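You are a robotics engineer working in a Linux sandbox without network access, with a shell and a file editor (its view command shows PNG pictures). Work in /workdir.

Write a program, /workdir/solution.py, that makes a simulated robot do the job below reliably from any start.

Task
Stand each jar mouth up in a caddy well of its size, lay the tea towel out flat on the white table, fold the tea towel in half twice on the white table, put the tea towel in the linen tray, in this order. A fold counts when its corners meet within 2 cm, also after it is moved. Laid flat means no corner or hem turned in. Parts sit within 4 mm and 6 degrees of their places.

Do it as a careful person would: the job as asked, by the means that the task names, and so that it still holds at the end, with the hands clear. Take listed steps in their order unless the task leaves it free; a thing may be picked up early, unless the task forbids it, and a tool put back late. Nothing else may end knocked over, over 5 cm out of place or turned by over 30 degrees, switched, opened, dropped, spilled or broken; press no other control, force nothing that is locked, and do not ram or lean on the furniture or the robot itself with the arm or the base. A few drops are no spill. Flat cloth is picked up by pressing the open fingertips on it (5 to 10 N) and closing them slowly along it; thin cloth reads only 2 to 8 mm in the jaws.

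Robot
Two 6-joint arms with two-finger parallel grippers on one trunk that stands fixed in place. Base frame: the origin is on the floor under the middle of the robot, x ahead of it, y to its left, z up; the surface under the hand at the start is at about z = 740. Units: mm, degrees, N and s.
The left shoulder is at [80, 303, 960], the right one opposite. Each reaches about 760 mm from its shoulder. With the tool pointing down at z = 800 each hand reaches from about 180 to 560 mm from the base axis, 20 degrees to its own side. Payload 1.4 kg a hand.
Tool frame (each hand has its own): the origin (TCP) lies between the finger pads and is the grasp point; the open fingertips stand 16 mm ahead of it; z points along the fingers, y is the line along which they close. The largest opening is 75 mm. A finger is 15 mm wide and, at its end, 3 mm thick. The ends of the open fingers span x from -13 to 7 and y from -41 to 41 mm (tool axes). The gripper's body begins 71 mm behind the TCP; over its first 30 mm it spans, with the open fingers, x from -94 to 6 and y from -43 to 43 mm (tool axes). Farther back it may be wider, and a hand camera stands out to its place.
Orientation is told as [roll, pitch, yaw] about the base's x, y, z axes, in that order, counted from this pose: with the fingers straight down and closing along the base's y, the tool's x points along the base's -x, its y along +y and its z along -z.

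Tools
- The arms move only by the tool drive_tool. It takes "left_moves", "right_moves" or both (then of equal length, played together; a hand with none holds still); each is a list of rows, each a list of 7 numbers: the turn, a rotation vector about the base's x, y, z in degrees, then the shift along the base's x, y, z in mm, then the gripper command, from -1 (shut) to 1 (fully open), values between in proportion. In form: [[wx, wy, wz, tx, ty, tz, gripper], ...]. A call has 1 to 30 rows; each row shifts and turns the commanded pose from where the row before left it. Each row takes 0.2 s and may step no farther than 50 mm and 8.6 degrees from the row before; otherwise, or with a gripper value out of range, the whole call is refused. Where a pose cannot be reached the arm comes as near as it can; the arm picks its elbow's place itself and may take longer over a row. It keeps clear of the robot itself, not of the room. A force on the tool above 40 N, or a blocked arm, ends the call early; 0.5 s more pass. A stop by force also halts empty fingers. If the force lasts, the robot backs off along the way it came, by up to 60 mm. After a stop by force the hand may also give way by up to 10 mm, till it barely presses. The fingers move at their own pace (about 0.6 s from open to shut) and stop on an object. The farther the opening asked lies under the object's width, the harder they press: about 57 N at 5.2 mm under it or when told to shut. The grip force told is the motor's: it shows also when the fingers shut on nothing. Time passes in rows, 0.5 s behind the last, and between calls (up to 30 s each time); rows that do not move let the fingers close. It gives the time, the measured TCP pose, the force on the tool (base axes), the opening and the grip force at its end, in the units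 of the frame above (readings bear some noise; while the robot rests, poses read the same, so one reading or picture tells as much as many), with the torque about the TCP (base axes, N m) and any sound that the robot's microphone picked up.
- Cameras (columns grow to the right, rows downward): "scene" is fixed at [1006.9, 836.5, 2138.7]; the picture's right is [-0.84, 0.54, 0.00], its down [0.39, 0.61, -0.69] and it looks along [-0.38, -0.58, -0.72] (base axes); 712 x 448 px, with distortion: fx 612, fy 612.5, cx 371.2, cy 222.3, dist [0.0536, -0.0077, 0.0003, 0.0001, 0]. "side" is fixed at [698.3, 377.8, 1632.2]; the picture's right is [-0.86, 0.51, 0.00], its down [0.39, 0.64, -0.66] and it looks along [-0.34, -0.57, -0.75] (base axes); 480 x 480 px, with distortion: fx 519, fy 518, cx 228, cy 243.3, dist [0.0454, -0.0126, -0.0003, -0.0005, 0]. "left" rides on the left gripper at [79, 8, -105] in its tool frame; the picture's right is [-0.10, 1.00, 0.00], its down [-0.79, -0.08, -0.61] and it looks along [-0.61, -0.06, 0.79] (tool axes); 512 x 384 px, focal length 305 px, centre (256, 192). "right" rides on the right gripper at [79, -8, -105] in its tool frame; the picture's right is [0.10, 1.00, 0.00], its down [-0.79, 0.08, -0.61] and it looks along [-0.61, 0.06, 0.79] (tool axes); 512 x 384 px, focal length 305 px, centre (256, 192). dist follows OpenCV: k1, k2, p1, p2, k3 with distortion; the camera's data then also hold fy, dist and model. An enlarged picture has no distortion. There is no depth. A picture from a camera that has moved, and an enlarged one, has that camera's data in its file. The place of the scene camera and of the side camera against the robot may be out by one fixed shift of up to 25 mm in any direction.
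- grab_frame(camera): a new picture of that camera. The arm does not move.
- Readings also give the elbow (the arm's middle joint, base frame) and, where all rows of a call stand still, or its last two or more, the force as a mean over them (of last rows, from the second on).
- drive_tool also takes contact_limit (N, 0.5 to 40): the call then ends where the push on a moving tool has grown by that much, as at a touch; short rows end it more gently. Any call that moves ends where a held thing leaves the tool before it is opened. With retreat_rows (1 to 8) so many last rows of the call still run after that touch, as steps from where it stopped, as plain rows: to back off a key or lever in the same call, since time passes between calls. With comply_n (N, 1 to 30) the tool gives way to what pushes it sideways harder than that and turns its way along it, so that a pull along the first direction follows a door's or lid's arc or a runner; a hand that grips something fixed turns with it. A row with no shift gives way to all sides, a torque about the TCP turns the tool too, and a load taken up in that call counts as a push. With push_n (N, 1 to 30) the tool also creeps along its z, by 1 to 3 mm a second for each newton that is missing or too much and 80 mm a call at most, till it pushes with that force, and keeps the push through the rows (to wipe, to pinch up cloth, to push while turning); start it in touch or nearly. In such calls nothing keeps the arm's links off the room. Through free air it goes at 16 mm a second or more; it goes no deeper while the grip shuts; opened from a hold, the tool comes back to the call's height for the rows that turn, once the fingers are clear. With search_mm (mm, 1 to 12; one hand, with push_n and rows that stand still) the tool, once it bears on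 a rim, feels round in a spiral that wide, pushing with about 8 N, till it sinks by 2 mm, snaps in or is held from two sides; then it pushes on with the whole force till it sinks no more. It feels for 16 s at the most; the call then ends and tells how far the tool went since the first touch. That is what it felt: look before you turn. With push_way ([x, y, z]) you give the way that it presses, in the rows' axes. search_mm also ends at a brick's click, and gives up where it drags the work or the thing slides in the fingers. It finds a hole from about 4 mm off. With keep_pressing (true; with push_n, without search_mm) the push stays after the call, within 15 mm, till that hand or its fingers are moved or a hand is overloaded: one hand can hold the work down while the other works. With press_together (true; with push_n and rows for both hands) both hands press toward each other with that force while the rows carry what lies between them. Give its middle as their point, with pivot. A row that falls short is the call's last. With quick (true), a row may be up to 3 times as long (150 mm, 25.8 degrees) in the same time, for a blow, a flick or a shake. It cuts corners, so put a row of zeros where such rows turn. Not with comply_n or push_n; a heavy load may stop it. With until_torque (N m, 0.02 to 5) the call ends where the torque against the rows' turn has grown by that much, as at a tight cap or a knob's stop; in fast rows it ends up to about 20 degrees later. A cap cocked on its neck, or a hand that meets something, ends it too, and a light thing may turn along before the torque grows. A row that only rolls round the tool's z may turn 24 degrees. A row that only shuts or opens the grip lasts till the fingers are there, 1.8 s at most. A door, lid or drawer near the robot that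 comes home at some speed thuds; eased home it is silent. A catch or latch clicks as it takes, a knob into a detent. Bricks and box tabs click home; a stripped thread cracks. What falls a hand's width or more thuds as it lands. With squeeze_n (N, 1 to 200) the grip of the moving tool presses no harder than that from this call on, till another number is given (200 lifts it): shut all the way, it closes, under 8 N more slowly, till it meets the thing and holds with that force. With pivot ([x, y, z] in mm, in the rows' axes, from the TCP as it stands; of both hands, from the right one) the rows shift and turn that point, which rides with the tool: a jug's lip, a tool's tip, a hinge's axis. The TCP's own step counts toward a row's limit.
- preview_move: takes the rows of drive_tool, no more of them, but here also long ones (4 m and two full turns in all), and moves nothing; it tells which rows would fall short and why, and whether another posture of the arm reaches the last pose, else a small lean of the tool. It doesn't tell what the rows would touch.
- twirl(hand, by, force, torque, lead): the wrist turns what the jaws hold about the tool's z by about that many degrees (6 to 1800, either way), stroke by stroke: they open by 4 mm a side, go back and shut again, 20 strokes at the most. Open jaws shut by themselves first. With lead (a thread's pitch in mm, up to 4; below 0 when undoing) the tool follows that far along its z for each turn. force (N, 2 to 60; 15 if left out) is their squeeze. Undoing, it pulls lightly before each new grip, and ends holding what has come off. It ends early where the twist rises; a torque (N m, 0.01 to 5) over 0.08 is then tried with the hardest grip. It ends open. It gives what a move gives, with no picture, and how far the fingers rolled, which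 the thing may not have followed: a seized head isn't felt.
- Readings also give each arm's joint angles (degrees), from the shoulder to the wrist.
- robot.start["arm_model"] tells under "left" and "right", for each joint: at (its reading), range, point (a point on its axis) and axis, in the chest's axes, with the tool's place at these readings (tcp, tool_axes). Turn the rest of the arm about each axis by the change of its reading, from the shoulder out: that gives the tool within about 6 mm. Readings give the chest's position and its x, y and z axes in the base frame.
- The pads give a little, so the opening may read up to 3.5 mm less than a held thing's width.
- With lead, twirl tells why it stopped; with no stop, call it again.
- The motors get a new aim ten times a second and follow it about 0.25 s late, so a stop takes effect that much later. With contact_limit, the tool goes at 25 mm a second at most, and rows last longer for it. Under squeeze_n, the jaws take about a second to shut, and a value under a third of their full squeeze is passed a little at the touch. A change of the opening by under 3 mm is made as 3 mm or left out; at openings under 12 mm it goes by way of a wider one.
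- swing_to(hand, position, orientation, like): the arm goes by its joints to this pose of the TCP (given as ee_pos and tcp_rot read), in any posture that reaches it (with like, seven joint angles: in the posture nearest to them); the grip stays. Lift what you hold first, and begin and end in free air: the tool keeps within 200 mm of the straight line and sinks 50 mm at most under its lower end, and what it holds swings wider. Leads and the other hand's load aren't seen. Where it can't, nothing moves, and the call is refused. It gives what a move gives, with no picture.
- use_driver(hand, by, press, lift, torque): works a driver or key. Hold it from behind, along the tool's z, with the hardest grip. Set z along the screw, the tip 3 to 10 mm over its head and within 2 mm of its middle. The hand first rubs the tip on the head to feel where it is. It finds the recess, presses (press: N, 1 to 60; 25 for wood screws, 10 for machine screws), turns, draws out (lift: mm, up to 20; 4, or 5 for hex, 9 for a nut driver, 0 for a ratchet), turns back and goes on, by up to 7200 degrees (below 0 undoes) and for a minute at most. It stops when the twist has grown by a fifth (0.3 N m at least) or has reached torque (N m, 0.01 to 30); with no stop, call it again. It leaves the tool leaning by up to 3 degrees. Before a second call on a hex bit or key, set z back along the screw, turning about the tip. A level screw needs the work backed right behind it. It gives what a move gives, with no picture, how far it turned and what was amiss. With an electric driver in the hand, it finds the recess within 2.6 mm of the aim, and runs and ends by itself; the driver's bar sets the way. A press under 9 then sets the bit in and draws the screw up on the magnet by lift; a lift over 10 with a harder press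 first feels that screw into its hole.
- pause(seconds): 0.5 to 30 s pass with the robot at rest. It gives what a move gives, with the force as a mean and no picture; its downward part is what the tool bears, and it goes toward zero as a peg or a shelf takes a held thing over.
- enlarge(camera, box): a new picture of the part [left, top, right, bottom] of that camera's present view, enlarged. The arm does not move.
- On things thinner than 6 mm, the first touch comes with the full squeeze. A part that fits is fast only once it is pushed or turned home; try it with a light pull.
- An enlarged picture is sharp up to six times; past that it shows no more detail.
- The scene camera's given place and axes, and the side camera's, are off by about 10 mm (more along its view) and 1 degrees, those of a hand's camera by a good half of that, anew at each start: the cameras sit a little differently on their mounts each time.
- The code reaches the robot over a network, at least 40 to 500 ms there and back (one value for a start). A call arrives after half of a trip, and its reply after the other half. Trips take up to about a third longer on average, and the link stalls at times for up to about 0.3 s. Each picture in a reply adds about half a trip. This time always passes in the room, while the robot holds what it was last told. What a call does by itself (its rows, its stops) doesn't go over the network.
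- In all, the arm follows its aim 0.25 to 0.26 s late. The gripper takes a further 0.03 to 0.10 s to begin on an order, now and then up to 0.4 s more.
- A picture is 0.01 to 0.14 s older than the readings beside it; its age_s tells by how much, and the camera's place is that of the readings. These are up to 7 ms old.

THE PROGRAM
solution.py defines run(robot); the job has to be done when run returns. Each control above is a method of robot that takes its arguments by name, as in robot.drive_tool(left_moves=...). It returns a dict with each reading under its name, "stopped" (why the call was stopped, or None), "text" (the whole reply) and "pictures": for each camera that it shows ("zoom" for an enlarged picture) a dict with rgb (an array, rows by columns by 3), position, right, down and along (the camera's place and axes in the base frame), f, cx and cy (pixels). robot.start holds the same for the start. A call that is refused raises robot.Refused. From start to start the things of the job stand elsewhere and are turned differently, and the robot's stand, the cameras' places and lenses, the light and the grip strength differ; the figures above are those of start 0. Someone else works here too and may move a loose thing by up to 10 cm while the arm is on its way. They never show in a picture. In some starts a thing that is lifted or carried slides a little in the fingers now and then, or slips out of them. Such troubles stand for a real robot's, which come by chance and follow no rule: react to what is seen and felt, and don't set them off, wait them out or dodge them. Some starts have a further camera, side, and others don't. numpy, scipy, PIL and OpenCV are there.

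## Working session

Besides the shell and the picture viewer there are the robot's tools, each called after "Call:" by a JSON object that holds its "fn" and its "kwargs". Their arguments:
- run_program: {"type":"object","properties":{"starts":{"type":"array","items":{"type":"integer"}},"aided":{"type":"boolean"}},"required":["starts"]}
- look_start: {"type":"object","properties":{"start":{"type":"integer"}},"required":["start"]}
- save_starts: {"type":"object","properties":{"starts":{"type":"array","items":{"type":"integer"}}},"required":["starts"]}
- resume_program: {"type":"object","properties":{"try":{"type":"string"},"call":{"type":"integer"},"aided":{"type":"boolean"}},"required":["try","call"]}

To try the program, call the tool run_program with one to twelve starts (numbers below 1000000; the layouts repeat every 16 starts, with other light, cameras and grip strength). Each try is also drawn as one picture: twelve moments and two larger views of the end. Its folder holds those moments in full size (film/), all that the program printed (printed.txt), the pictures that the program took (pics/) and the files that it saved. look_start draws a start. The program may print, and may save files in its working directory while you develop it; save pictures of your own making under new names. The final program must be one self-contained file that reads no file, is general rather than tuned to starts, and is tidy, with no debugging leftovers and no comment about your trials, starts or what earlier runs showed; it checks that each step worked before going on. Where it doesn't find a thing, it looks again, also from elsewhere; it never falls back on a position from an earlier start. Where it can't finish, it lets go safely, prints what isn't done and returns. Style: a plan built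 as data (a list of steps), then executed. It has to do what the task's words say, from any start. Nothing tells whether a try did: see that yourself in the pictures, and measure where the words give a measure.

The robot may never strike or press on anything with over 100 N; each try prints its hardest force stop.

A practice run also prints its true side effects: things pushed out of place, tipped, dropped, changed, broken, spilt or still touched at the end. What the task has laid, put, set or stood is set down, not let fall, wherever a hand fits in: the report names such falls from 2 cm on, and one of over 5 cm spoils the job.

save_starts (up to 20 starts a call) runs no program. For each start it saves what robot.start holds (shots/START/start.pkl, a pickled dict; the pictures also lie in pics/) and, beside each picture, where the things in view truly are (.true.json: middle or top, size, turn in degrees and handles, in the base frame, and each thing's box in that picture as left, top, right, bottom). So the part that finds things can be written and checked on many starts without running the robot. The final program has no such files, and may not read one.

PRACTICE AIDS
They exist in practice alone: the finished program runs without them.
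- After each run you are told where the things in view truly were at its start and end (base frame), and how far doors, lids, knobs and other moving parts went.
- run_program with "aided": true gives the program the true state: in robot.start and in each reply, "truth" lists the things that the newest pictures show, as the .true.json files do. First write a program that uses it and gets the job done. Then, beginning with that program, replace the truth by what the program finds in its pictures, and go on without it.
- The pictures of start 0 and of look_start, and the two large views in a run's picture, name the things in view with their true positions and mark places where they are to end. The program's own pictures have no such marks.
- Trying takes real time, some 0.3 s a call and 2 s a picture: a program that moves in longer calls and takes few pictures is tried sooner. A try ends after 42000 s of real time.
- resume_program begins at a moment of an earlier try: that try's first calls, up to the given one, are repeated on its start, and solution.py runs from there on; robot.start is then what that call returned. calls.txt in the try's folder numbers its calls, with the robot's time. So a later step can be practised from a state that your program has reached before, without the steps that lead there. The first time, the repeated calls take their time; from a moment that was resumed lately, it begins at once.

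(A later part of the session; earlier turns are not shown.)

View /workdir/runs/037_start1/film1.png

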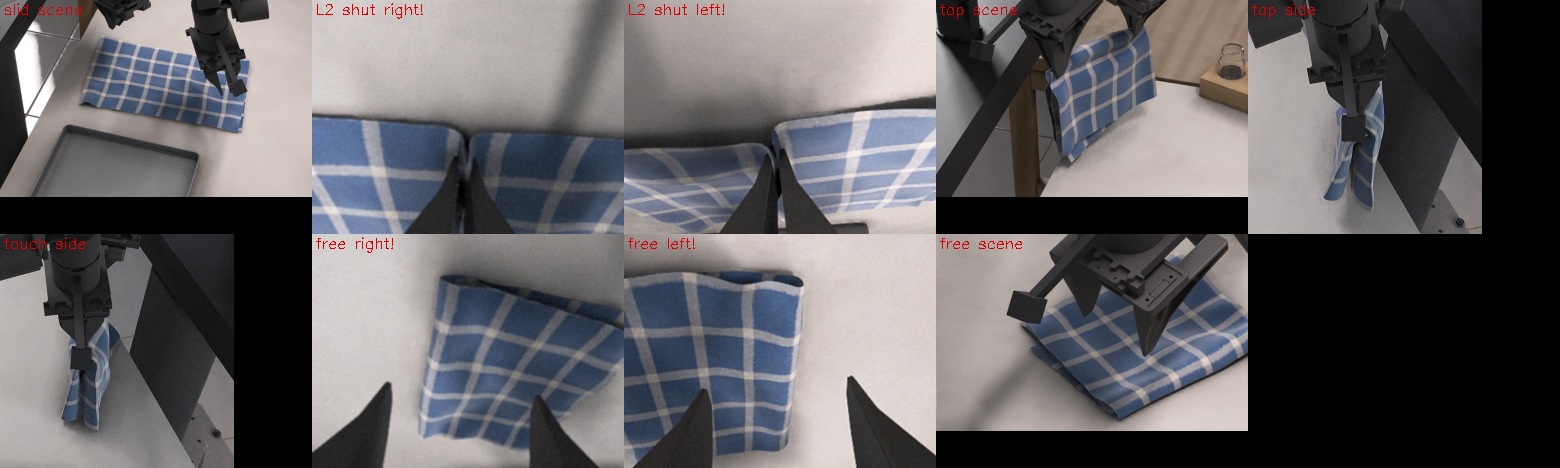

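```bash
cd /workdir; n=$(grep -n "^def slide(st" runs/038_start1/solution.py | cut -d: -f1); tail -n +$n runs/038_start1/solution.py | tail -32 | cut -c1-300; echo ......; tail -18 runs/037_start1/solution.py | cut -c1-300; cat dev/t41.py
```

```text
def slide(st,tw):
    h=best_haul(st,slides(st,tw)); say('slide',show_haul(h)); h.approach=lambda t:go(st,h); h.run(None); tell(st,'slid',[(p.arm.tip-p.track[-1]).round() for p in h.pulls])
    film(st,surroundings(np.mean([p.track[-1] for p in h.pulls],0),220),['scene'],'slid')
def experiment(robot):
    st=restore(robot,'/workdir/runs/026_start1/t325.pk'); L,R=st.arms
    f=FIRST_FOLD_PINCH; f.opening,f.drop=42,6
    fold1(st); slide(st,true_halved(st))
    k=SECOND_FOLD_PINCH; k.force,k.drag,k.opening,k.easing,k.loop,k.drop=8,140,72,7,36,6
    h=best_haul(st,folds(st,true_halved(st),k)); say(show_haul(h))
    def pinch(arms):
        h.gather(arms)
        for n in range(2):
            thick=[a for a in arms if a.width>6.5]
            if thick: tell(st,'thick',cants(st)); st.rig.set_jaws(dict.fromkeys(thick,18)); st.rig.set_jaws(dict.fromkeys(thick,0))
    show_run(st,h,'L2',pinch=pinch)
......
    globals()['CREASE_ROLL']=2.5; FIRST_FOLD_PINCH.force=7
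    h=best_haul(st,folds(st,quad(corners(st)),FIRST_FOLD_PINCH)); say(show_haul(h))
    go(st,h); h.pinch(); tell(st,'pinched',[(p.arm.tip-p.track[0]).round() for p in h.pulls]); h.carry(); h.release(); tell(st,'fold1')
def slide(st,tw):
    h=best_haul(st,slides(st,tw)); say('slide',show_haul(h)); h.approach=lambda t:go(st,h); h.run(None); tell(st,'slid',[(p.arm.tip-p.track[-1]).round() for p in h.pulls])
    film(st,surroundings(np.mean([p.track[-1] for p in h.pulls],0),220),['scene'],'slid')
def experiment(robot):
    st=restore(robot,'/workdir/runs/026_start1/t325.pk'); L,R=st.arms
    f=FIRST_FOLD_PINCH; f.opening=42
    fold1(st); slide(st,true_halved(st))
    k=SECOND_FOLD_PINCH; k.force,k.drag,k.opening,k.easing,k.loop=8,140,72,0.3,34
    h=best_haul(st,folds(st,true_halved(st),k)); say(show_haul(h))
    def pinch(arms):
        h.gather(arms)
        for n in range(2):
            thick=[a for a in arms if a.width>6.5]
            if thick: tell(st,'thick',cants(st)); st.rig.set_jaws(dict.fromkeys(thick,18)); st.rig.set_jaws(dict.fromkeys(thick,0))
    show_run(st,h,'L2',pinch=pinch)
"""tips call by call"""
import sys; from lg import *
import sol; from sol import *
sys.modules['__main__'].__dict__.update({k:v for k,v in sol.__dict__.items() if isinstance(v,type)})
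import lg
run,a,b=sys.argv[1],int(sys.argv[2]),int(sys.argv[3])
L=lg.load(run,False)
class Rb: start=L[0][2]
st=pickle.load(open('/workdir/runs/026_start1/t325.pk','rb')) if len(sys.argv)<5 else pickle.load(open(sys.argv[4],'rb'))
st=st[0]
for i,(n,k,r) in enumerate(L):
    if 'left_ee_pos' not in r: continue
    for m in st.arms:
        old=m.read; m.take(r); m.sense=np.where(abs(m.read-old)>0.002,np.sign(m.read-old),m.sense)
    if a<=i<=b:
        t=[t for t in r.get('truth',[]) if t['name']=='tea towel']
        print(i,*[f"{(m.tip-[0,0,740]).round(1)} c{m.pose[1][2,1]/DEG:.1f} {m.force.round().astype(int)} {m.width} {m.grip_force}|" for m in st.arms],np.array(t[0]['own_corners'])[:,:2].astype(int).ravel() if t else '',r['stopped'] or '')
```

```bash
cd /workdir; f=runs/038_start1/solution.py; sed -n '/    def gather/,/    def pinch/p' $f; sed -n '/^def laying_track/,/^def round_sh/p' $f; sed -n '/^def folds/,/^def slides/p' $f; grep -n "SECOND_FOLD_PINCH =\|hang =" $f; cd dev; python3 t41.py 037_start1 27 31 | cut -c1-220;  python3 t41.py 038_start1 26 30 | cut -c1-220; python3 t41.py 039_start1 28 34 | cut -c1-220
```

```text
    def gather(self, arms):
        """Closes pressed fingers slowly along the cloth, then eases them off the table and shuts them on the loop."""
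        rig, kind, aims = self.rig, self.kind, {}
        openings = np.linspace(kind.opening, kind.loop, 5)
        for pull in self.pulls:
            arm, line = pull.arm, at_height(pull.arm.pose[1][:, 1], 0.0)
            inward = arm.shift_tip(arm.joints, -kind.lead * line * (line @ heading(pull.outward[0]))) - arm.joints
            aims[arm] = arm.aim + np.outer(np.minimum(1.5 - 1.2 * openings / kind.opening, 1), inward)
        with suppress(Slip):
            rig.send({arm: aims[arm] for arm in arms}, openings)
        with suppress(Slip):
            if kind.easing:
                rig.follow({arm: [arm.shift_tip(arm.joints, kind.easing * UP)] for arm in arms})
        for _ in range(3):
            with suppress(Slip):
                return rig.set_jaws(dict.fromkeys(arms, 0.0))

    def pinch(self):
def laying_track(start, end, way, hang, kind):
    """Lifts cloth that hangs this far clear of the table, halts there, then trails it down taut along `way`."""
    heights = [hang + 20, hang - 6, *kind.drop + (hang - kind.drop) * np.array([0.78, 0.45, 0.04, 0])]
    descent = end - np.outer([1, 0.94, 0.6, 0.32, 0.1, 0], (hang + kind.drag) * way) + np.outer(heights, UP)
    rise = np.array([[0, 0], [0.02, 0.12], [0.22, 0.45], [0.58, 0.8], [1, 1]])
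    return np.vstack([start + (descent[0] - start) * rise[:, [0, 0, 1]], descent])


def round_shoulder(arm, track):
def folds(station, towel, kind):
    """Ways to halve the towel's length: lifted by its middle line and pulled taut, it hangs and lies down folded."""
    options, sides = [], side_lengths(towel.corners)
    for side in np.argsort(sides)[:2]:
        first, second, third, fourth = np.roll(towel.corners, -side, axis=0)
        start, end = (first + fourth) / 2, (second + third) / 2
        along = unit(end - start)
        grips = np.array([start + 18 * along, end - 18 * along]) + CREASE_ROLL * left_of(along)
        options += lays(station, grips, [left_of(along)] * 2, along, (sides[side], sides[side - 1] / 2), kind, sides[side] - 36 + 22)
    return options


def slides(station, towel):
2154:            overhang = np.ptp(np.append(x[y < 60], [0, length])) - length
2232:SECOND_FOLD_PINCH = Pinch(opening=56, lead=0, strictness=12, within=2.5, drop=15, drag=140, force=12, bulk=3)
2540:    hang = np.hypot(size[1], size[0] / 2 * (len(grips) == 1)) - (18 if is_fold else GRIP_INWARD)
27 [461.1  14.2  -1.4] c-0.8 [ 1  0 15] 71.8 0.1| [ 468.5 -137.2   -0.4] c0.4 [-1  1 12] 72.2 0.1| [ 312 -170  315 -176  620 -161  626 -157] 
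28 [460.7  12.5  -1.3] c-0.8 [ 0  1 12] 33.1 1.2| [ 470.5 -137.7   -0.7] c-0.1 [ 0  0 14] 33.5 2.2| [ 337 -176  339 -180  605 -160  612 -157] 
29 [461.7  11.5   0.2] c-0.8 [2 0 6] 32.8 0.4| [ 470.9 -137.9    0.3] c-0.2 [-2  1  7] 33.1 1.0| [ 337 -176  339 -180  605 -160  612 -156] 
30 [463.5   8.3   0.9] c-0.3 [2 0 6] 3.1 59.8| [ 473.4 -138.5    0.6] c-0.7 [0 1 4] 4.3 60.6| [ 341 -175  343 -179  593 -157  608 -150] 
26 [458.1 128.6   0.1] c0.5 [-3  2 14] 71.8 0.0| [451.4 -26.2  -0.5] c0.2 [ 1  2 11] 71.8 0.0| [616 124 620 128 312 150 305 143] 
27 [458.8 127.4  -0.4] c0.4 [-1  2 13] 35.9 0.2| [451.4 -26.2  -0.6] c0.0 [ 0 -1 12] 35.9 0.0| [600 123 604 126 332 149 325 143] 
28 [457.1 126.4   4.2] c0.9 [ 3 -1 -2] 35.9 0.2| [451.2 -27.2   3.3] c0.2 [ 0 -1 -1] 35.9 0.0| [600 123 604 126 332 149 325 143] 
29 [455.  126.9   4.8] c1.4 [2 0 0] 3.5 59.6| [453.3 -23.7  17. ] c-0.4 [-1 -1 -1] 2.7 56.8| [590 122 591 124 337 143 319 131] 
28 [461.9 125.9  -0.3] c0.6 [-4  2 11] 71.8 0.0| [451.6 -27.1  -0.8] c0.1 [ 0  1 10] 72.2 0.2| [619 122 623 123 316 151 309 144] 
29 [463.7 125.4  -0.4] c0.3 [-2  1 12] 35.9 1.4| [451.3 -27.   -0.9] c0.2 [-2 -2 12] 35.9 0.6| [609 119 611 120 336 152 330 145] 
30 [463.8 125.1   3.8] c0.6 [ 0  0 -1] 35.5 0.1| [449.8 -27.9   3.6] c0.9 [-2 -1 -2] 35.5 0.0| [608 119 611 120 336 152 330 146] 
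31 [462.7 125.4   8.9] c0.4 [ 3  0 -1] 35.5 0.1| [453.3 -27.1   6.5] c-0.3 [ 4  2 -2] 35.5 0.2| [608 119 611 120 337 152 330 146] 
32 [461.9 125.4   8.6] c0.6 [ 3  0 -1] 35.5 0.1| [452.  -25.9  10.3] c-0.1 [ 2  0 -1] 35.5 0.0| [608 119 611 120 337 152 330 146] 
33 [462.  125.3   9.3] c0.6 [3 0 0] 3.5 59.5| [451.4 -25.4  10.4] c0.2 [2 1 0] 3.1 60.5| [595 128 596 130 355 159 330 145] 
```

```bash
cd /workdir; cat > dev/kit4.py <<'F'
WIDE_PINCH = Pinch(opening=72, lead=0, strictness=12, within=2.5, drop=6, drag=140, force=8, bulk=2)
NUDGE = Pinch(opening=44, lead=0, strictness=12, within=2, drop=0, force=2)
class Doubling(Haul):
    loop,anchor=36,10*DEG
    def gather(self, arms):
        rig,kind=self.rig,self.kind
        with suppress(Slip):
            rig.send({arm:np.tile(arm.aim,(4,1)) for arm in arms},np.linspace(kind.opening,self.loop,4))
        tell(self.station,'arch',hands(self.station))
        aims={}
        for pull in self.pulls:
            arm,tool=pull.arm,pull.arm.pose[1]
            if arm not in arms: continue
            lead=-at_height(tool[:,1],0.)*np.sign(tool[:,1]@heading(pull.outward[0]))
            turned=tilted(self.anchor*lead)@tool
            steps=[arm.reach_tip(arm.tip+lead*(self.loop-o)/2+(o/2*np.sin(self.anchor)+1.5)*UP,turned)-arm.joints for o in (self.loop,self.loop,4)]
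            aims[arm]=arm.aim+np.array(steps)
        with suppress(Slip): rig.send({a:q[:2] for a,q in aims.items()},[self.loop]*2)
        tell(self.station,'canted',hands(self.station))
        for _ in range(3):
            with suppress(Slip):
                rig.send({a:q[[2,2]] for a,q in aims.items()},[0,0]); break
        tell(self.station,'shut',hands(self.station))
        with suppress(Slip):
            rig.follow({arm: [arm.shift_tip(arm.joints, 10 * UP)] for arm in arms}, rest=2)
def second_folds(station, corners, pale, closed_side, roll=0, leading=None):
    options=[]; sides=side_lengths(corners)
    for side in np.argsort(sides)[:2]:
        first, second, third, fourth = np.roll(corners,-side,0)
        ends = np.array([first+fourth, second+third])/2
        along = unit(ends[1]-ends[0]); across=left_of(along); inwards=np.array([along,-along])
        if leading is not None and across@leading>0: continue
        is_open=inwards@closed_side>0
        grips = ends + 18*inwards + roll*across
        hem=ends[is_open.argmax()]; inward=inwards[is_open.argmax()]
        marks=[Patch(at_height(hem-4*CHECK*across,CLOTH_Z+2),np.array([across,inward]),pale,(4*CHECK,26 if o else 160)) for o in is_open]
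        for option in lays(station, grips, [across]*2, along, (sides[side], sides[side-1]/2-12), WIDE_PINCH, norm(grips[1]-grips[0])+22):
            for pull,mark in zip(option[1],marks): pull.marks=(mark,)
            options.append(option)
    return options
def best_of(C,st,options,enough=3):
    found=[]
    for cost,pulls,kind,*rest in sorted(options,key=lambda o:o[0]):
        h=C(st,pulls,kind,*rest)
        if h.cost<1e3: found.append((cost+h.cost,h))
        if len(found)==enough: break
    h=min(found,key=lambda o:o[0])[1]; say(show_haul(h)); return h
def true_box(st,tw):
    c=corners(st); q=tw.corners.copy()
    for k in range(4):
        d=norm(c-q[k])
        if d.min()<25: q[k]=c[d<25].mean(0); q[k,1]=c[d<25][:,1].min()
    return q
def loc(st,way,label):
    c=tell(st,label); say('    local',local(c,way)); return c
def second_fold(st,h,tw):
    around=surroundings(np.array([p.track[k] for p in h.pulls for k in (0,-1)]),110); way=unit(at_height(sum(p.sweep for p in h.pulls),0.))
    h.approach(tw); h.pinch()
    top=(TOP+1)*SUBSTEPS; h.advance(2*SUBSTEPS,top); h.stretch(top,top+SUBSTEPS); loc(st,way,'taut')
    h.advance(top+SUBSTEPS,-2*SUBSTEPS-1); st.rig.settle({a:p[-2*SUBSTEPS-1] for a,p in h.paths.items()},within=6,tries=1); say(hands(st)); loc(st,way,'laid'); film(st,around,['left!','right!'],'laid')
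    h.release(); c=loc(st,way,'free'); film(st,around,['left!','right!','scene'],'free'); return c,way
def nudge(st,pins,way,stroke,opening=44):
    """pins: arm -> where the holding finger stands; the other finger stands `opening` along way"""
    k=replace(NUDGE,opening=opening); pulls=[Pull(a,np.array([p+opening/2*way]*2),np.full(2,bearing(-way)),10*UP) for a,p in pins.items()]
    h=Haul(st,pulls,k); say('nudge',show_haul(h))
    for a,path in h.paths.items(): a.opening=opening; st.travel(a,path[0],rest=2)
    arms=list(h.paths); h.press(arms,k.force); say(hands(st)); film(st,None,[a.name+'!' for a in arms],'pin')
    aims={a:a.aim+np.outer([0,.5,1,1],a.shift_tip(a.joints,-stroke/2*way)-a.joints) for a in arms}
    with suppress(Slip): st.rig.send(aims,opening-stroke*np.array([0,.5,1,1]))
    say(hands(st)); film(st,None,[a.name+'!' for a in arms],'nudged')
    st.rig.follow({a:a.shift_tip(np.tile(a.joints,(3,1)),np.outer([15,40,HOVER],UP)) for a in arms},speed=.4)
    return loc(st,way,'nudged')
F
sed -i "s/'kit2','kit3')/'kit2','kit3','kit4')/" build.py
cat > dev/x_r.py <<'F'
def experiment(robot):
    st=take_over(robot,'/workdir/runs/026_start1/t325.pk'); watch_work(st,False); w=TowelWork(st); lenient()
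    w.pale,w.creases=np.array([-.62,.78,0]),[np.array([0,1.,0])]; st.room.towel=table_points(st.room.table)[:,:2]
    tw=w.towel; q=true_box(st,tw); sight=Haul.sight; Haul.sight=lambda *a,**k:0*sight(*a,**k)
    h=best_of(Doubling,st,second_folds(st,q,w.pale,w.creases[0],roll=15))
    c,way=second_fold(st,h,tw); save(st,'quartered')
    order=[0,1,2,3] if heading(h.pulls[0].outward[0])[0]>0 else [3,2,1,0]   # ib, bottom, top, it
    ib,bottom,top,it=at_height(c[order],TABLE_Z); side=unit(h.pulls[0].track[-1]-h.pulls[1].track[-1]); ends=[p.track[-1] for p in h.pulls]
    k=int(norm(ends[1]-ib)<norm(ends[0]-ib)); inward=unit(at_height(ends[1-k]-ends[k],0.)); short=(top-ib)@way
    say('ib,bottom,top,it',order,'short',short,'open hand',h.pulls[k].arm.name)
    edge=min((ib,it),key=lambda p:p@way) if short<25 else ib
    pins={h.pulls[k].arm:edge+5*way+24*inward,h.pulls[1-k].arm:edge+5*way+168*inward}
    if short>12: c=nudge(st,pins,way,min(short-7,30),max(44,short+18))
    del w.towel; tw=w.towel; closeups(st,[c.mean(0),tw.middle+70*way],'end')
F
python3 build.py x_r.py
```

```text
3179 lines
```

Call:
{"fn": "resume_program", "kwargs": {"try": "053_start1", "call": 377, "aided": true}}

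```text
start 1: the program ran to its end; ended at 880 s after 44 calls; force stops 0; side effects: none; picture: runs/056_start1/film.png
truly, at the start (base frame, mm): jar caddy middle [563.0, 397.0, 757.0], turned -108.0 degrees; small washed jar middle [315.0, 358.0, 773.0], turned 122.0 degrees; small washed jar middle [332.0, 94.0, 773.0], turned -70.0 degrees; large washed jar middle [498.0, 188.0, 787.0], turned 0.0 degrees; large washed jar middle [415.0, 139.0, 787.0], turned -31.0 degrees; tea towel middle [500.0, -30.0, 761.0], its own corners [[495.0, -18.0, 745.0], [471.0, -165.0, 755.0], [515.0, -67.0, 799.0], [549.0, 115.0, 741.0]], 24% lying open; white table top [542.0, -35.0, 740.0], turned 90.0 degrees; tray top [442.0, -355.0, 744.0], turned -90.0 degrees; linen tray middle [442.0, -355.0, 752.0], turned -90.0 degrees
truly, at the end (base frame, mm): jar caddy middle [559.0, 400.0, 757.0], turned -108.0 degrees; small washed jar middle [512.0, 415.0, 783.0], turned 52.0 degrees; small washed jar middle [453.0, 433.0, 783.0], turned -5.0 degrees; large washed jar middle [581.0, 392.0, 797.0], turned 5.0 degrees; large washed jar middle [655.0, 369.0, 797.0], turned -1.0 degrees; tea towel middle [469.0, -45.0, 749.0], its own corners [[358.0, -42.0, 750.0], [356.0, -41.0, 751.0], [344.0, -56.0, 743.0], [366.0, -28.0, 741.0]], 27% lying open; white table top [542.0, -35.0, 740.0], turned 90.0 degrees; tray top [442.0, -355.0, 744.0], turned -90.0 degrees; linen tray middle [442.0, -355.0, 752.0], turned -90.0 degrees
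```

```bash
cd /workdir; dev/r.sh
```

```text
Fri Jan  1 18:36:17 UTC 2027
runs/056_start1/
[8 801s] see_towel t008 area 0.50 seen 1.00 rag 9 sides [190 311 195 312] err [ 7 1 4 11]
[8 801s] c9.5 gap20 r [436 -74]>[ 431 -144] l [417 80]>[567 -30]
[14 821s] sight right 0.91 [-4.7 -2.6] true [[1.0 -1.0] [-3.0 -9.0]]
[15 821s] sight left 0.72 [0.2 7.1] true [[1.0 -1.0] [-3.0 -9.0]]
[20 838s] arch [l [420.3 78.1 -0.2] 0.4 -31 [-2 1 13] [-0.02 0.14 0.01] 36.7 0.0 r [437.2 -74.7 -0.5] 0.3 -10 [-2 -2 13] [-0.06 0.08 -0.05] 35.5 0.0] [[319 -93 1] [316 -101 2] [592 -83 2] [596 -77 1]] [9 7 277 276 273 281] [36.7 0 35.5 0] 0.45 769.0
[21 840s] canted [l [419.7 78.3 2.7] 9.5 -30 [-3 1 11] [0.07 -0.23 0.03] 36.3 0.1 r [437.4 -77.1 2.1] 8.9 -8 [-4 -1 10] [-0.06 -0.3 -0.02] 35.5 0.0] [[318 -93 1] [316 -101 2] [592 -83 2] [596 -77 1]] [8 7 278 276 274 281] [36.3 0 35.5 0] 0.45 770.0
[22 841s] shut [l [424.2 78.9 0.2] 12.1 -30 [-4 0 12] [0.03 -0.06 0.0] 3.1 59.5 r [437 -76.6 -0.2] 12.6 -8 [-5 -1 11] [-0.02 -0.07 0.02] 3.5 59.7] [[322 -94 1] [321 -101 2] [520 -121 1] [591 -80 3]] [7 82 269 200 200 271] [3.1 60 3.5 60] 0.43 767.0
[23 843s] pinch [[ 1 -1 7] [ 6 -3 7]] [[324 -94 1] [323 -101 2] [520 -121 1] [592 -78 3]] [7 83 268 198 198 270] [3.1 59 3.5 60]
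[25 851s] taut [[263 67 27] [258 71 31] [237 54 21] [275 46 1]] [8 44 36 29 30 43] [3.1 60 3.5 60] 0.1 907.0
[25 851s] local [[-3 8 7] [-9 7 11] [-9 -20 1] [21 4 -19]]
[27 858s] [l [556.9 -40.6 8.5] 28.6 -18 [ 4 -2 2] [0.03 0.19 0.04] 3.1 60.1 r [ 441.6 -131.6 11.3] 0.6 -11 [-1 2 7] [0.17 0.02 0.07] 3.5 60.0]
[27 858s] laid [[365 -40 9] [363 -40 11] [349 -53 3] [372 -25 1]] [3 36 18 20 21 20] [3.1 60 3.5 60] 0.23 777.0
[27 858s] local [[2 2 3] [1 0 5] [1 -18 -3] [-5 17 -5]]
[31 863s] free [[361 -34 10] [359 -34 11] [347 -49 3] [369 -20 1]] [2 36 18 21 21 19] [71.4 0 71.8 0] 0.27 781.0
[31 863s] local [[1 1 4] [-1 0 5] [3 -18 -3] [-4 16 -5]]
[34 863s] ib bottom top it [3 2 1 0] short 3.727308876236281 open hand right
[40 872s] see_towel t040 area 0.22 seen 1.00 rag 34 sides [171 185 119 210] err [34 32 31 41]
[44 880s] END maxrss 283
```

View /workdir/view/a.png

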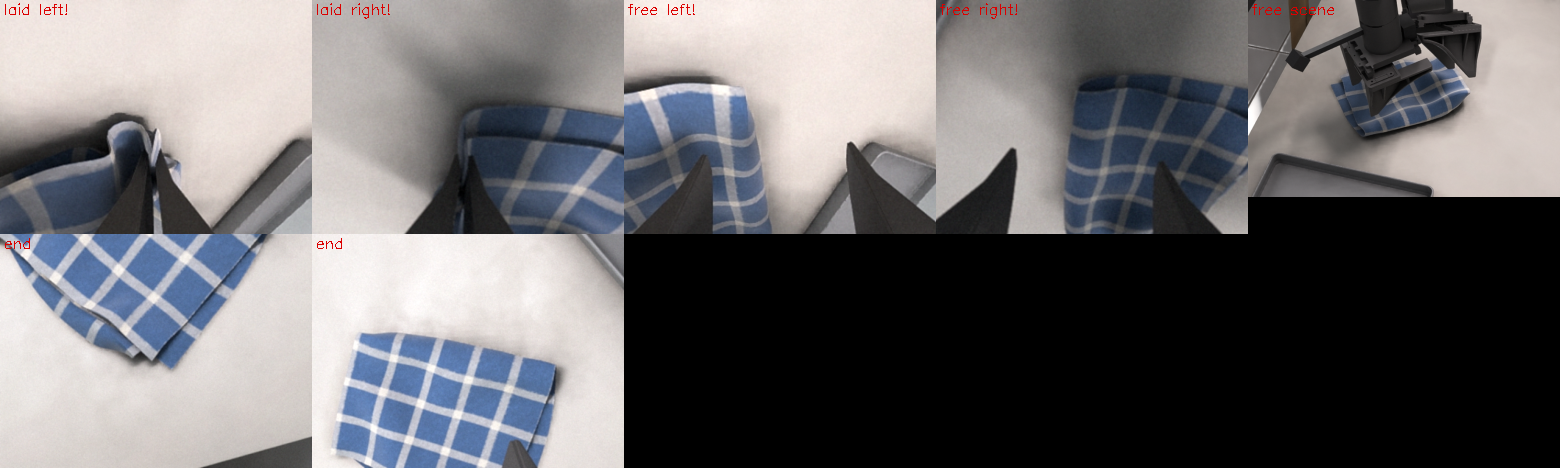

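```bash
cd /workdir
cat >> dev/kit4.py <<'F'
def true_sight(st,top=(1,2)):
    def sight(h,arm,mark,reach=15):
        v=st.look(st.cameras[arm.name]); m,s=mark.locate(v,reach); c=towel_truth(st,SPY); k=np.argsort(norm(c-mark.corner))[:2]; t=at_height([c[i] for i in k if i in top][0]-mark.corner,0.)
        say('sight',arm.name,round(float(m),2),s[:2].round(1),'true',t[:2].round(1)); return t*(mark.spot[1]<50)
    Haul.sight=sight
def hem_overs(station,corners,pale,closed_side,kind,s,gain,comb,insets=(16,24),end=None):
    options=[]
    for side in np.argsort(side_lengths(corners))[:2]:
        q=np.roll(corners,-side,axis=0)
        near,far=q[[[0,1],[3,2]]][:,np.argsort(q[:2]@closed_side)]
        way=unit((far-near).sum(axis=0)); inward=left_of(way)*np.sign(left_of(way)@closed_side)
        if end is not None and way@end<0: continue
        ins=np.outer([insets[0],-insets[1]],inward); drag=kind.opening/2-kind.lead; far=far-drag*way
        tracks=[arc_track(a+(s-drag)*way,b-(s+gain)*way,kind.drop) for a,b in zip(near+ins,far+ins)]
        tracks[1][TOP+1:]+=14*inward
        mark=Patch(at_height(near[0],CLOTH_Z+2),np.array([way,inward]),pale)
        marks=[(mark,Patch(at_height(far[0],CLOTH_Z+2),np.array([-way,inward]),pale,(16,26))),(replace(mark,spot=(26,TOWEL_LENGTH/2-65)),)]
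        for arms in itertools.permutations(station.arms):
            pulls=[Pull(arm,t,np.full(len(t),bearing(-way)),comb[0]*way+comb[1]*UP,m) for arm,t,m in zip(arms,tracks,marks)]
            options.append((working_cost(station.room,arms,[t[[0,-1]] for t in tracks]).sum()+np.exp(5*inward@unit(arms[0].base-arms[1].base)),pulls,kind,True))
    return options
def hem_over(st,h,tw,pictures=True):
    way=unit(at_height(h.pulls[0].sweep,0.)); around=surroundings(np.array([p.track[k] for p in h.pulls for k in (4,-1)]),80); cams=[p.arm.name+'!' for p in h.pulls]
    h.approach(tw); h.pinch(); film(st,around,cams,'shut')
    h.carry(); say(hands(st)); h.release(); say(hands(st)); c=loc(st,way,'free'); return c,way
F
cat > dev/x_r.py <<'F'
def experiment(robot):
    st=take_over(robot,'/workdir/runs/026_start1/t325.pk'); watch_work(st,False); w=TowelWork(st); lenient(); stepwise(st); true_sight(st)
    w.pale,w.creases=np.array([-.62,.78,0]),[np.array([0,1.,0])]; st.room.towel=table_points(st.room.table)[:,:2]
    tw=w.towel; q=true_box(st,tw); k=replace(DOUBLE_HEM_PINCH,opening=56,lead=0,cant=3*DEG)
    h=best_of(Turnover,st,hem_overs(st,q,w.pale,w.creases[0],k,44,22,(65,-4),end=np.array([1,0,0])))
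    c,way=hem_over(st,h,tw); del w.towel; tw=w.towel; closeups(st,[c.mean(0),c.mean(0)+[-15,170,0]],'end'); film(st,surroundings(tw.outline,20),['scene'],'end')
F
python3 build.py x_r.py
```

```text
3196 lines
```

Call:
{"fn": "resume_program", "kwargs": {"try": "053_start1", "call": 377, "aided": true}}

```text
start 1: the program ran to its end; ended at 872 s after 49 calls; force stops 0; side effects: none; picture: runs/057_start1/film.png
truly, at the start (base frame, mm): jar caddy middle [563.0, 397.0, 757.0], turned -108.0 degrees; small washed jar middle [315.0, 358.0, 773.0], turned 122.0 degrees; small washed jar middle [332.0, 94.0, 773.0], turned -70.0 degrees; large washed jar middle [498.0, 188.0, 787.0], turned 0.0 degrees; large washed jar middle [415.0, 139.0, 787.0], turned -31.0 degrees; tea towel middle [500.0, -30.0, 761.0], its own corners [[495.0, -18.0, 745.0], [471.0, -165.0, 755.0], [515.0, -67.0, 799.0], [549.0, 115.0, 741.0]], 24% lying open; white table top [542.0, -35.0, 740.0], turned 90.0 degrees; tray top [442.0, -355.0, 744.0], turned -90.0 degrees; linen tray middle [442.0, -355.0, 752.0], turned -90.0 degrees
truly, at the end (base frame, mm): jar caddy middle [559.0, 400.0, 757.0], turned -108.0 degrees; small washed jar middle [512.0, 415.0, 783.0], turned 52.0 degrees; small washed jar middle [453.0, 433.0, 783.0], turned -5.0 degrees; large washed jar middle [581.0, 392.0, 797.0], turned 5.0 degrees; large washed jar middle [655.0, 369.0, 797.0], turned -1.0 degrees; tea towel middle [484.0, -18.0, 747.0], its own corners [[514.0, -109.0, 762.0], [528.0, -116.0, 760.0], [552.0, -124.0, 741.0], [594.0, -80.0, 747.0]], 28% lying open; white table top [542.0, -35.0, 740.0], turned 90.0 degrees; tray top [442.0, -355.0, 744.0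], turned -90.0 degrees
```

```bash
cd /workdir; dev/r.sh
```

```text
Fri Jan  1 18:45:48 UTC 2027
runs/057_start1/
[8 801s] see_towel t008 area 0.50 seen 1.00 rag 10 sides [190 311 195 314] err [ 7 1 3 11]
[8 801s] c2.4 gap45 r [313 -83]>[513 -70] l [292 66]>[494 94]
[14 816s] sight right 0.96 [-7.1 1.5] true [-0.5 0. ]
[15 816s] sight left 0.86 [-6.9 -2.5] true [-0.5 0. ]
[19 826s] pressed [l [291.8 66.2 2.9] 1.6 -41 [-1 5 21] [0.03 0.54 -0.22] 56.2 0.2 r [311.5 -81.6 1.4] 2.9 -10 [ 0 0 12] [-0.08 0.34 0.04] 56.2 0.0]
[20 827s] row 0 [l [291.7 66.2 3. ] 1.6 -41 [-1 9 25] [0.05 0.65 -0.33] 56.2 0.0 r [311.5 -81.6 1.4] 2.9 -10 [ 1 1 13] [-0.1 0.42 0.01] 56.2 0.1] [[298 -92 1] [298 -100 2] [607 -80 5] [611 -72 1]] 
[21 828s] row 1 [l [288.8 65.9 2.6] 1.3 -41 [-3 6 21] [0.07 0.19 -0.13] 48.0 4.3 r [308.2 -82.2 1.2] 2.2 -10 [-1 1 16] [-0.13 0.04 -0.01] 47.6 2.9] [[291 -90 1] [291 -99 1] [597 -83 4] [601 -75 1]] 
[22 829s] row 2 [l [289.5 65.2 2.7] 1.8 -42 [-3 8 22] [0.06 0.24 -0.17] 38.2 3.2 r [309.3 -82.3 1. ] 2.6 -10 [-0 1 15] [-0.08 -0.02 0.07] 38.2 3.8] [[294 -90 1] [301 -99 4] [595 -81 4] [600 -73 1]] 
[25 832s] send TROUBLE something slipped from the fingers
[28 837s] pinch [[6 1 8] [ 7 -4 12]] [[322 -88 7] [321 -96 19] [546 -112 1] [589 -69 7]] [14 62 268 227 226 270] [4.3 38 2.7 60]
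[34 846s] sight right 0.65 [ 3.2 12.2] true [-35.6 -29.9]
[36 852s] carry [[0 0 1] [ 2 -3 4]] [[481 -102 17] [481 -109 29] [556 -113 1] [596 -68 7]] [14 61 121 80 78 125] [4.3 37 2.7 60]
[36 852s] [l [463.5 53.6 18.8] 3.7 -30 [-2 2 1] [0.0 -0.07 0.0] 4.3 37.3 r [479.3 -98.6 15.8] 3.3 -10 [-3 -1 1] [0.0 -0.03 0.0] 2.7 59.9]
[38 857s] [l [523.1 63.4 73.8] 2.2 -29 [-1 0 -2] [0.0 -0.01 0.04] 24.6 0.1 r [541 -96.6 74. ] 16.9 -9 [-1 0 -2] [0.07 -0.02 -0.04] 23.8 0.1]
[38 857s] free [[518 -100 22] [532 -106 20] [556 -114 1] [597 -70 7]] [16 61 86 32 46 76] [24.6 0 23.8 0] 0.28 773.0
[38 857s] local [[-33 0 10] [-19 -8 8] [4 -17 -12] [48 25 -6]]
[44 864s] see_towel t044 area 0.26 seen 1.00 rag 48 sides [192 189 205 150] err [86 71 48 38]
[49 871s] END maxrss 283
```

View /workdir/view/a.png

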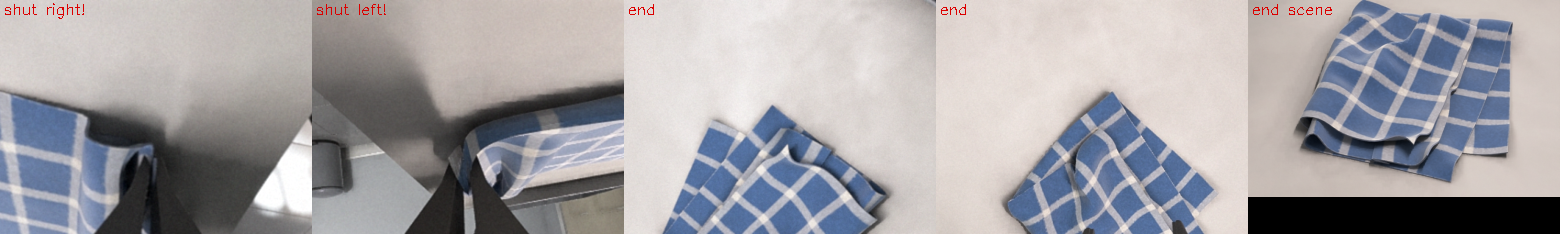

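```bash
cd /workdir/dev; python3 t41.py 057_start1 19 29 | cut -c1-260; python3 t41.py 056_start1 18 23 | cut -c1-230; python3 t41.py 054_start1 23 28 | cut -c1-230;  for r in 048 050 051 052; do echo == $r; cat ../runs/${r}_start1/out.txt | ./c.sh | cut -c1-250 | tail -7; done
```

```text
19 [292.1  66.5   2.8] c1.6 [-1  5 21] 56.2 0.2| [311.5 -81.6   1.4] c-2.9 [ 0  0 12] 56.2 0.0| [ 294  -99  294 -107  603  -91  607  -83] 
20 [292.   66.5   2.9] c1.8 [-1  9 25] 56.2 0.0| [311.5 -81.6   1.4] c-2.9 [ 1  1 13] 56.2 0.1| [ 294  -99  294 -107  603  -91  607  -83] 
21 [289.2  66.1   2.5] c1.4 [-3  6 21] 48.0 4.3| [308.8 -81.7   1.2] c-2.4 [-1  1 16] 47.6 2.9| [ 287  -97  287 -106  593  -93  597  -85] 
22 [289.6  65.2   2.7] c1.8 [-3  8 22] 38.2 3.2| [309.1 -82.    1. ] c-2.6 [ 0  1 15] 38.2 3.8| [ 290  -97  297 -106  591  -91  596  -83] 
23 [291.7  63.9   3.9] c2.4 [-1 -1  2] 28.5 0.0| [312.3 -80.9   1.6] c-3.5 [0 0 5] 28.5 0.1| [ 299  -97  304 -105  589  -88  593  -80] stopped in row 1 (left hand): the held thing left the tool; the commanded pose is now the measured one
24 [292.   63.9   4.4] c2.4 [0 1 2] 28.5 0.0| [312.3 -80.8   1.8] c-3.6 [ 0 -1  4] 28.5 0.1| [ 299  -97  304 -105  589  -88  593  -80] 
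25 [292.1  63.9   4.4] c2.4 [-1  1  2] 28.5 0.2| [312.4 -80.9   1.9] c-3.6 [-1 -1  3] 28.5 0.0| [ 299  -97  304 -105  589  -88  593  -80] 
26 [295.2  65.5   2.7] c4.0 [-3  6 20] 18.3 0.2| [315.2 -82.4   0.6] c-4.4 [-2  1 15] 18.3 0.1| [ 312  -96  312 -104  588  -87  592  -79] 
27 [300.1  64.8   2.7] c5.5 [-2  1 12] 4.7 38.4| [320.5 -81.3   1. ] c-5.7 [-1  0 15] 2.7 60.0| [ 319  -94  318 -101  542 -122  586  -79] 
28 [300.3  63.6  12.4] c5.4 [ 0  0 -2] 4.3 37.5| [319.6 -82.7   8. ] c-5.6 [-1  0 -1] 2.7 60.3| [ 318  -95  317 -103  542 -122  586  -79] 
18 [419.1  79.9  17.1] c-0.1 [-1  0 -2] 72.5 0.1| [435.9 -74.3  -0.2] c-0.0 [-2 -1 13] 71.8 0.0| [ 294  -99  294 -107  603  -91  607  -83] 
19 [418.1  80.8  -0. ] c-0.8 [-1  0 13] 72.5 0.2| [435.9 -74.3  -0.2] c-0.0 [-1  0 12] 71.8 0.0| [ 294  -99  294 -107  603  -91  607  -83] 
20 [420.3  78.1  -0.2] c-0.4 [-2  1 13] 36.7 0.0| [436.6 -75.1  -0.8] c-0.2 [-2 -2 13] 35.5 0.0| [ 315 -100  312 -108  588  -93  592  -87] 
21 [419.7  78.3   2.4] c-9.4 [-3  1 11] 36.3 0.1| [436.2 -74.9   1.7] c8.8 [-4 -1 10] 35.5 0.0| [ 314 -100  312 -108  588  -93  592  -87] 
22 [424.2  78.9  -0.1] c-12.0 [-4  0 12] 3.1 59.5| [435.8 -74.4  -0.7] c12.5 [-5 -1 11] 3.5 59.7| [ 318 -101  317 -108  516 -130  587  -90] 
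23 [423.7  77.3   7.3] c-12.4 [ 1  0 -2] 3.1 59.3| [437.2 -75.3   6.9] c12.6 [ 1  1 -1] 3.5 60.2| [ 320 -101  319 -108  516 -130  588  -88] 
23 [273.6  56.3   2.1] c2.8 [-12   7  25] 33.5 14.7| [309.1 -81.3   0.3] c-3.3 [-6 -2 17] 30.4 0.0| [ 293 -100  296 -107  593  -83  597  -74] 
24 [290.6  50.8   2.6] c4.2 [-6  0 14] 19.9 0.1| [320.5 -78.7   0.5] c-5.0 [-5 -1 16] 19.9 1.0| [ 311 -100  312 -104  589  -73  592  -65] 
25 [290.6  50.7   2.6] c4.2 [-5  0 13] 19.9 0.1| [320.5 -78.7   0.5] c-5.0 [-6  0 16] 19.9 0.3| [ 311 -100  312 -104  589  -73  592  -65] 
26 [300.   50.4   3.4] c6.1 [-3  0 10] 3.1 21.8| [328.1 -75.8   0.6] c-6.3 [-5 -1 13] 4.3 59.7| [ 328  -97  327 -101  589  -73  593  -64] 
27 [300.6  49.8  12.7] c5.8 [ 0  0 -3] 2.7 20.9| [329.3 -75.5   8.7] c-6.4 [0 1 0] 3.9 59.8| [ 328  -97  327 -101  589  -73  593  -64] 
== 048
[30 758s] closed [[-7 -0 10] [ 4 12 14]] [[367 -145 17] [366 -142 17] [615 -153 2] [621 -149 1]] [3 8 254 248 247 255] 0.43 781.0 [3.9 60.2 3.1 60.0]
[34 763s] top [[465 -147 89] [464 -143 90] [618 -153 2] [624 -149 1]] [4 8 181 176 175 183] 0.31 856.0 [3.9 60.0 3.1 59.9]
[38 769s] laid [[ 1 -2 1] [-1 2 -3]] [[569 -145 21] [569 -141 20] [614 -157 3] [620 -153 2]] [4 7 54 50 49 54] 0.23 782.0 [3.9 60.4 3.1 59.7]
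[40 771s] open [[558 -140 34] [557 -133 31] [614 -156 2] [620 -153 2]] [7 6 70 67 65 71] 0.23 783.0 [23.8 0.1 24.2 0.0]
[41 775s] released [[631 -125 20] [635 -146 19] [615 -156 2] [621 -152 1]] [21 7 34 28 39 24] 0.26 767.0 [23.8 0.1 24.2 0.0]
[41 775s] way/side [[7 20] [10 -2] [-11 -11] [-5 -7]]
[48 787s] END maxrss 282
== 050
[45 794s] top 150 162 [[378 -60 1] [510 -149 88] [592 -187 1] [626 -147 7]] [181 52 262 125 248 141] 0.33 834.0 [2.0 60.0 2.3 60.0]
[47 796s] moved [-18. -21. 0] shift [-16. -15. 0]
[50 802s] laid [[-1 -1 -2] [-0 -1 1]] [[392 -54 1] [550 -163 29] [592 -187 1] [625 -148 7]] [193 51 251 55 239 80] 0.32 775.0 [2.0 59.8 2.3 59.8]
[52 803s] open [[392 -54 1] [542 -154 30] [592 -187 1] [625 -147 7]] [182 52 251 66 239 87] 0.32 778.0 [23.8 0.1 24.2 0.0]
[54 807s] released [[423 -33 1] [610 -145 19] [592 -186 1] [625 -147 7]] [219 51 232 47 227 19] 0.29 841.0 [23.8 0.0 24.2 0.0]
[54 807s] way/side [[-135 101 -6] [47 -20 12] [27 -59 -6] [62 -22 0]]
[58 807s] END maxrss 282
== 051
[39 791s] top 150 148 [[512 -136 78] [513 -150 78] [620 -150 3] [625 -145 2]] [14 7 136 130 132 135] 0.26 839.0 [4.3 60.3 2.7 47.4]
[41 794s] moved [-4. -0. 0] shift [-4. -0. 0]
[44 799s] laid [[-1 1 -3] [ 0 -3 0]] [[561 -133 16] [561 -147 17] [620 -152 3] [624 -147 2]] [14 7 66 59 62 64] 0.23 779.0 [4.3 59.9 2.7 47.5]
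[46 800s] open [[565 -137 21] [564 -152 22] [620 -153 3] [624 -148 2]] [15 7 63 58 59 63] 0.24 780.0 [24.2 0.0 23.8 0.1]
[48 805s] released [[622 -147 5] [642 -149 8] [619 -154 2] [624 -148 1]] [20 8 4 25 8 19] 0.27 765.0 [24.2 0.1 23.8 0.1]
[48 805s] way/side [[-4 3 1] [16 0 4] [-9 -4 -2] [-2 2 -3]]
[52 805s] END maxrss 282
== 052
[41 801s] top 150 153 [[506 -145 86] [509 -154 74] [624 -134 7] [631 -128 4]] [15 9 150 135 142 143] 0.27 843.0 [3.1 16.7 3.9 54.4]
[43 803s] moved [ 0. 14. 0] shift [ 0. 16. 0]
[46 808s] laid [[-1 -1 -3] [ 3 -3 3]] [[560 -127 29] [562 -137 16] [625 -134 8] [631 -128 4]] [16 9 75 63 68 70] 0.25 790.0 [3.1 16.3 3.9 55.0]
[48 810s] open [[552 -127 27] [548 -132 19] [625 -134 8] [631 -128 4]] [10 9 82 77 75 84] 0.25 782.0 [24.2 0.1 23.8 0.0]
[50 814s] released [[617 -113 10] [631 -122 24] [626 -133 4] [632 -128 1]] [21 8 23 23 22 23] 0.26 773.0 [24.2 0.0 23.8 0.1]
[50 814s] way/side [[-9 11 0] [5 2 14] [-1 -9 -6] [5 -4 -9]]
[54 814s] END maxrss 282
```

```bash
cd /workdir
cat > /tmp/e.py <<'F'
import sys; sys.path.insert(0,'/workdir/dev'); from ed import *
sub('10_arm.py') if False else None
sub('20_rig.py',("def send(self, aims, openings=None):","def send(self, aims, openings=None, **options):"),
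 ("""self.call("drive_tool", **{arm.name + "_moves": self.rows(arm, part) for arm, part in parts.items()})""",
  """self.call("drive_tool", **options, **{arm.name + "_moves": self.rows(arm, part) for arm, part in parts.items()})"""),
 ("""    def set_jaws(self, openings):""","""    def set_jaws(self, openings, **options):"""),
 ("""self.send({arm: [arm.aim] * 2 for arm in openings})""","""self.send({arm: [arm.aim] * 2 for arm in openings}, **options)"""))
F
python3 /tmp/e.py; grep -n "squeeze" src/*.py
sed -i "s/def send(rig,aims,openings=None):/def send(rig,aims,openings=None,**o):/; s/return old(rig,aims,openings)/return old(rig,aims,openings,**o)/; s/lambda r,\*a:r or \.\.\.,Rig/lambda r,*a,**k:r or ...,Rig/" dev/kit3.py
cat >> dev/kit4.py <<'F'
def soft_gather(h,arms):
    rig,kind,aims,st=h.rig,h.kind,{},h.station
    for pull in h.pulls:
        arm,(_,tool)=pull.arm,pull.arm.pose
        line=at_height(tool[:,1],0.0)*(tool[:,1]@heading(pull.outward[0]))
        inward=arm.shift_tip(arm.joints,-kind.lead*line)-arm.joints
        aims[arm]=arm.aim+np.outer(np.linspace(0.3,1,4),inward)
    for first in (0,3,3):
        with suppress(Slip):
            rig.send({arm:aims[arm][first:] for arm in arms},np.linspace(kind.opening,20,4)[first:]); break
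    tell(st,'arch',hands(st))
    with suppress(Slip): rig.follow({arm:[arm.shift_tip(arm.joints,0.5*UP)] for arm in arms},rest=1)
    say('eased',hands(st))
    for k in range(3):
        with suppress(Slip):
            rig.set_jaws(dict.fromkeys(arms,0.),squeeze_n=6); tell(st,'soft',hands(st)); break
    rig.wait(1); tell(st,'waited',hands(st))
    with suppress(Slip): rig.follow({arm:[arm.shift_tip(arm.joints,6*UP)] for arm in arms},rest=2)
    tell(st,'lifted',hands(st))
    with suppress(Slip): rig.set_jaws(dict.fromkeys(arms,0.),squeeze_n=200)
    tell(st,'firm',hands(st))
F
cat > dev/x_r.py <<'F'
def experiment(robot):
    st=take_over(robot,'/workdir/runs/026_start1/t325.pk'); watch_work(st,False); w=TowelWork(st); lenient(); true_sight(st); R=st.arms[1]
    for n in (7,2):
        st.rig.set_jaws({R:75},squeeze_n=200); t=SPY.time
        for k in range(2): r=st.rig.call('drive_tool',right_moves=[[0,0,0,0,0,0,-1]],squeeze_n=n); say(n,round(SPY.time-t,2),R.width,R.grip_force)
        st.rig.set_jaws({R:75},squeeze_n=200); t=SPY.time
        for k in range(3): r=st.rig.call('drive_tool',right_moves=[[0,0,0,0,0,(-1)**k*2,-1]],squeeze_n=n); say('moving',n,round(SPY.time-t,2),R.width,R.grip_force)
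    st.rig.set_jaws({R:75},squeeze_n=200); st.rig.resync(R)
    w.pale,w.creases=np.array([-.62,.78,0]),[np.array([0,1.,0])]; st.room.towel=table_points(st.room.table)[:,:2]
    tw=w.towel; q=true_box(st,tw); k=replace(DOUBLE_HEM_PINCH,opening=56,lead=8,cant=3*DEG); Turnover.gather=soft_gather
    h=best_of(Turnover,st,hem_overs(st,q,w.pale,w.creases[0],k,44,22,(65,-4),end=np.array([1,0,0])))
    c,way=hem_over(st,h,tw); del w.towel; tw=w.towel; closeups(st,[c.mean(0),c.mean(0)+[-15,170,0]],'end'); film(st,surroundings(tw.outline,20),['scene'],'end')
F
python3 build.py x_r.py
```

```text
3223 lines
```

Call:
{"fn": "resume_program", "kwargs": {"try": "053_start1", "call": 377, "aided": true}}

```text
start 1: the program ran to its end; ended at 899 s after 64 calls; force stops 1, the hardest at 40 N; side effects: none; picture: runs/058_start1/film.png
truly, at the start (base frame, mm): jar caddy middle [563.0, 397.0, 757.0], turned -108.0 degrees; small washed jar middle [315.0, 358.0, 773.0], turned 122.0 degrees; small washed jar middle [332.0, 94.0, 773.0], turned -70.0 degrees; large washed jar middle [498.0, 188.0, 787.0], turned 0.0 degrees; large washed jar middle [415.0, 139.0, 787.0], turned -31.0 degrees; tea towel middle [500.0, -30.0, 761.0], its own corners [[495.0, -18.0, 745.0], [471.0, -165.0, 755.0], [515.0, -67.0, 799.0], [549.0, 115.0, 741.0]], 24% lying open; white table top [542.0, -35.0, 740.0], turned 90.0 degrees; tray top [442.0, -355.0, 744.0], turned -90.0 degrees; linen tray middle [442.0, -355.0, 752.0], turned -90.0 degrees
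truly, at the end (base frame, mm): jar caddy middle [559.0, 400.0, 757.0], turned -108.0 degrees; small washed jar middle [512.0, 415.0, 783.0], turned 52.0 degrees; small washed jar middle [453.0, 433.0, 783.0], turned -5.0 degrees; large washed jar middle [581.0, 392.0, 797.0], turned 5.0 degrees; large washed jar middle [655.0, 369.0, 797.0], turned -1.0 degrees; tea towel middle [504.0, -18.0, 747.0], its own corners [[522.0, -124.0, 755.0], [541.0, -117.0, 754.0], [552.0, -128.0, 741.0], [599.0, -92.0, 746.0]], 28% lying open; white table top [542.0, -35.0, 740.0], turned 90.0 degrees; tray top [442.0, -355.0, 744.0], turned -90.0 degrees
```

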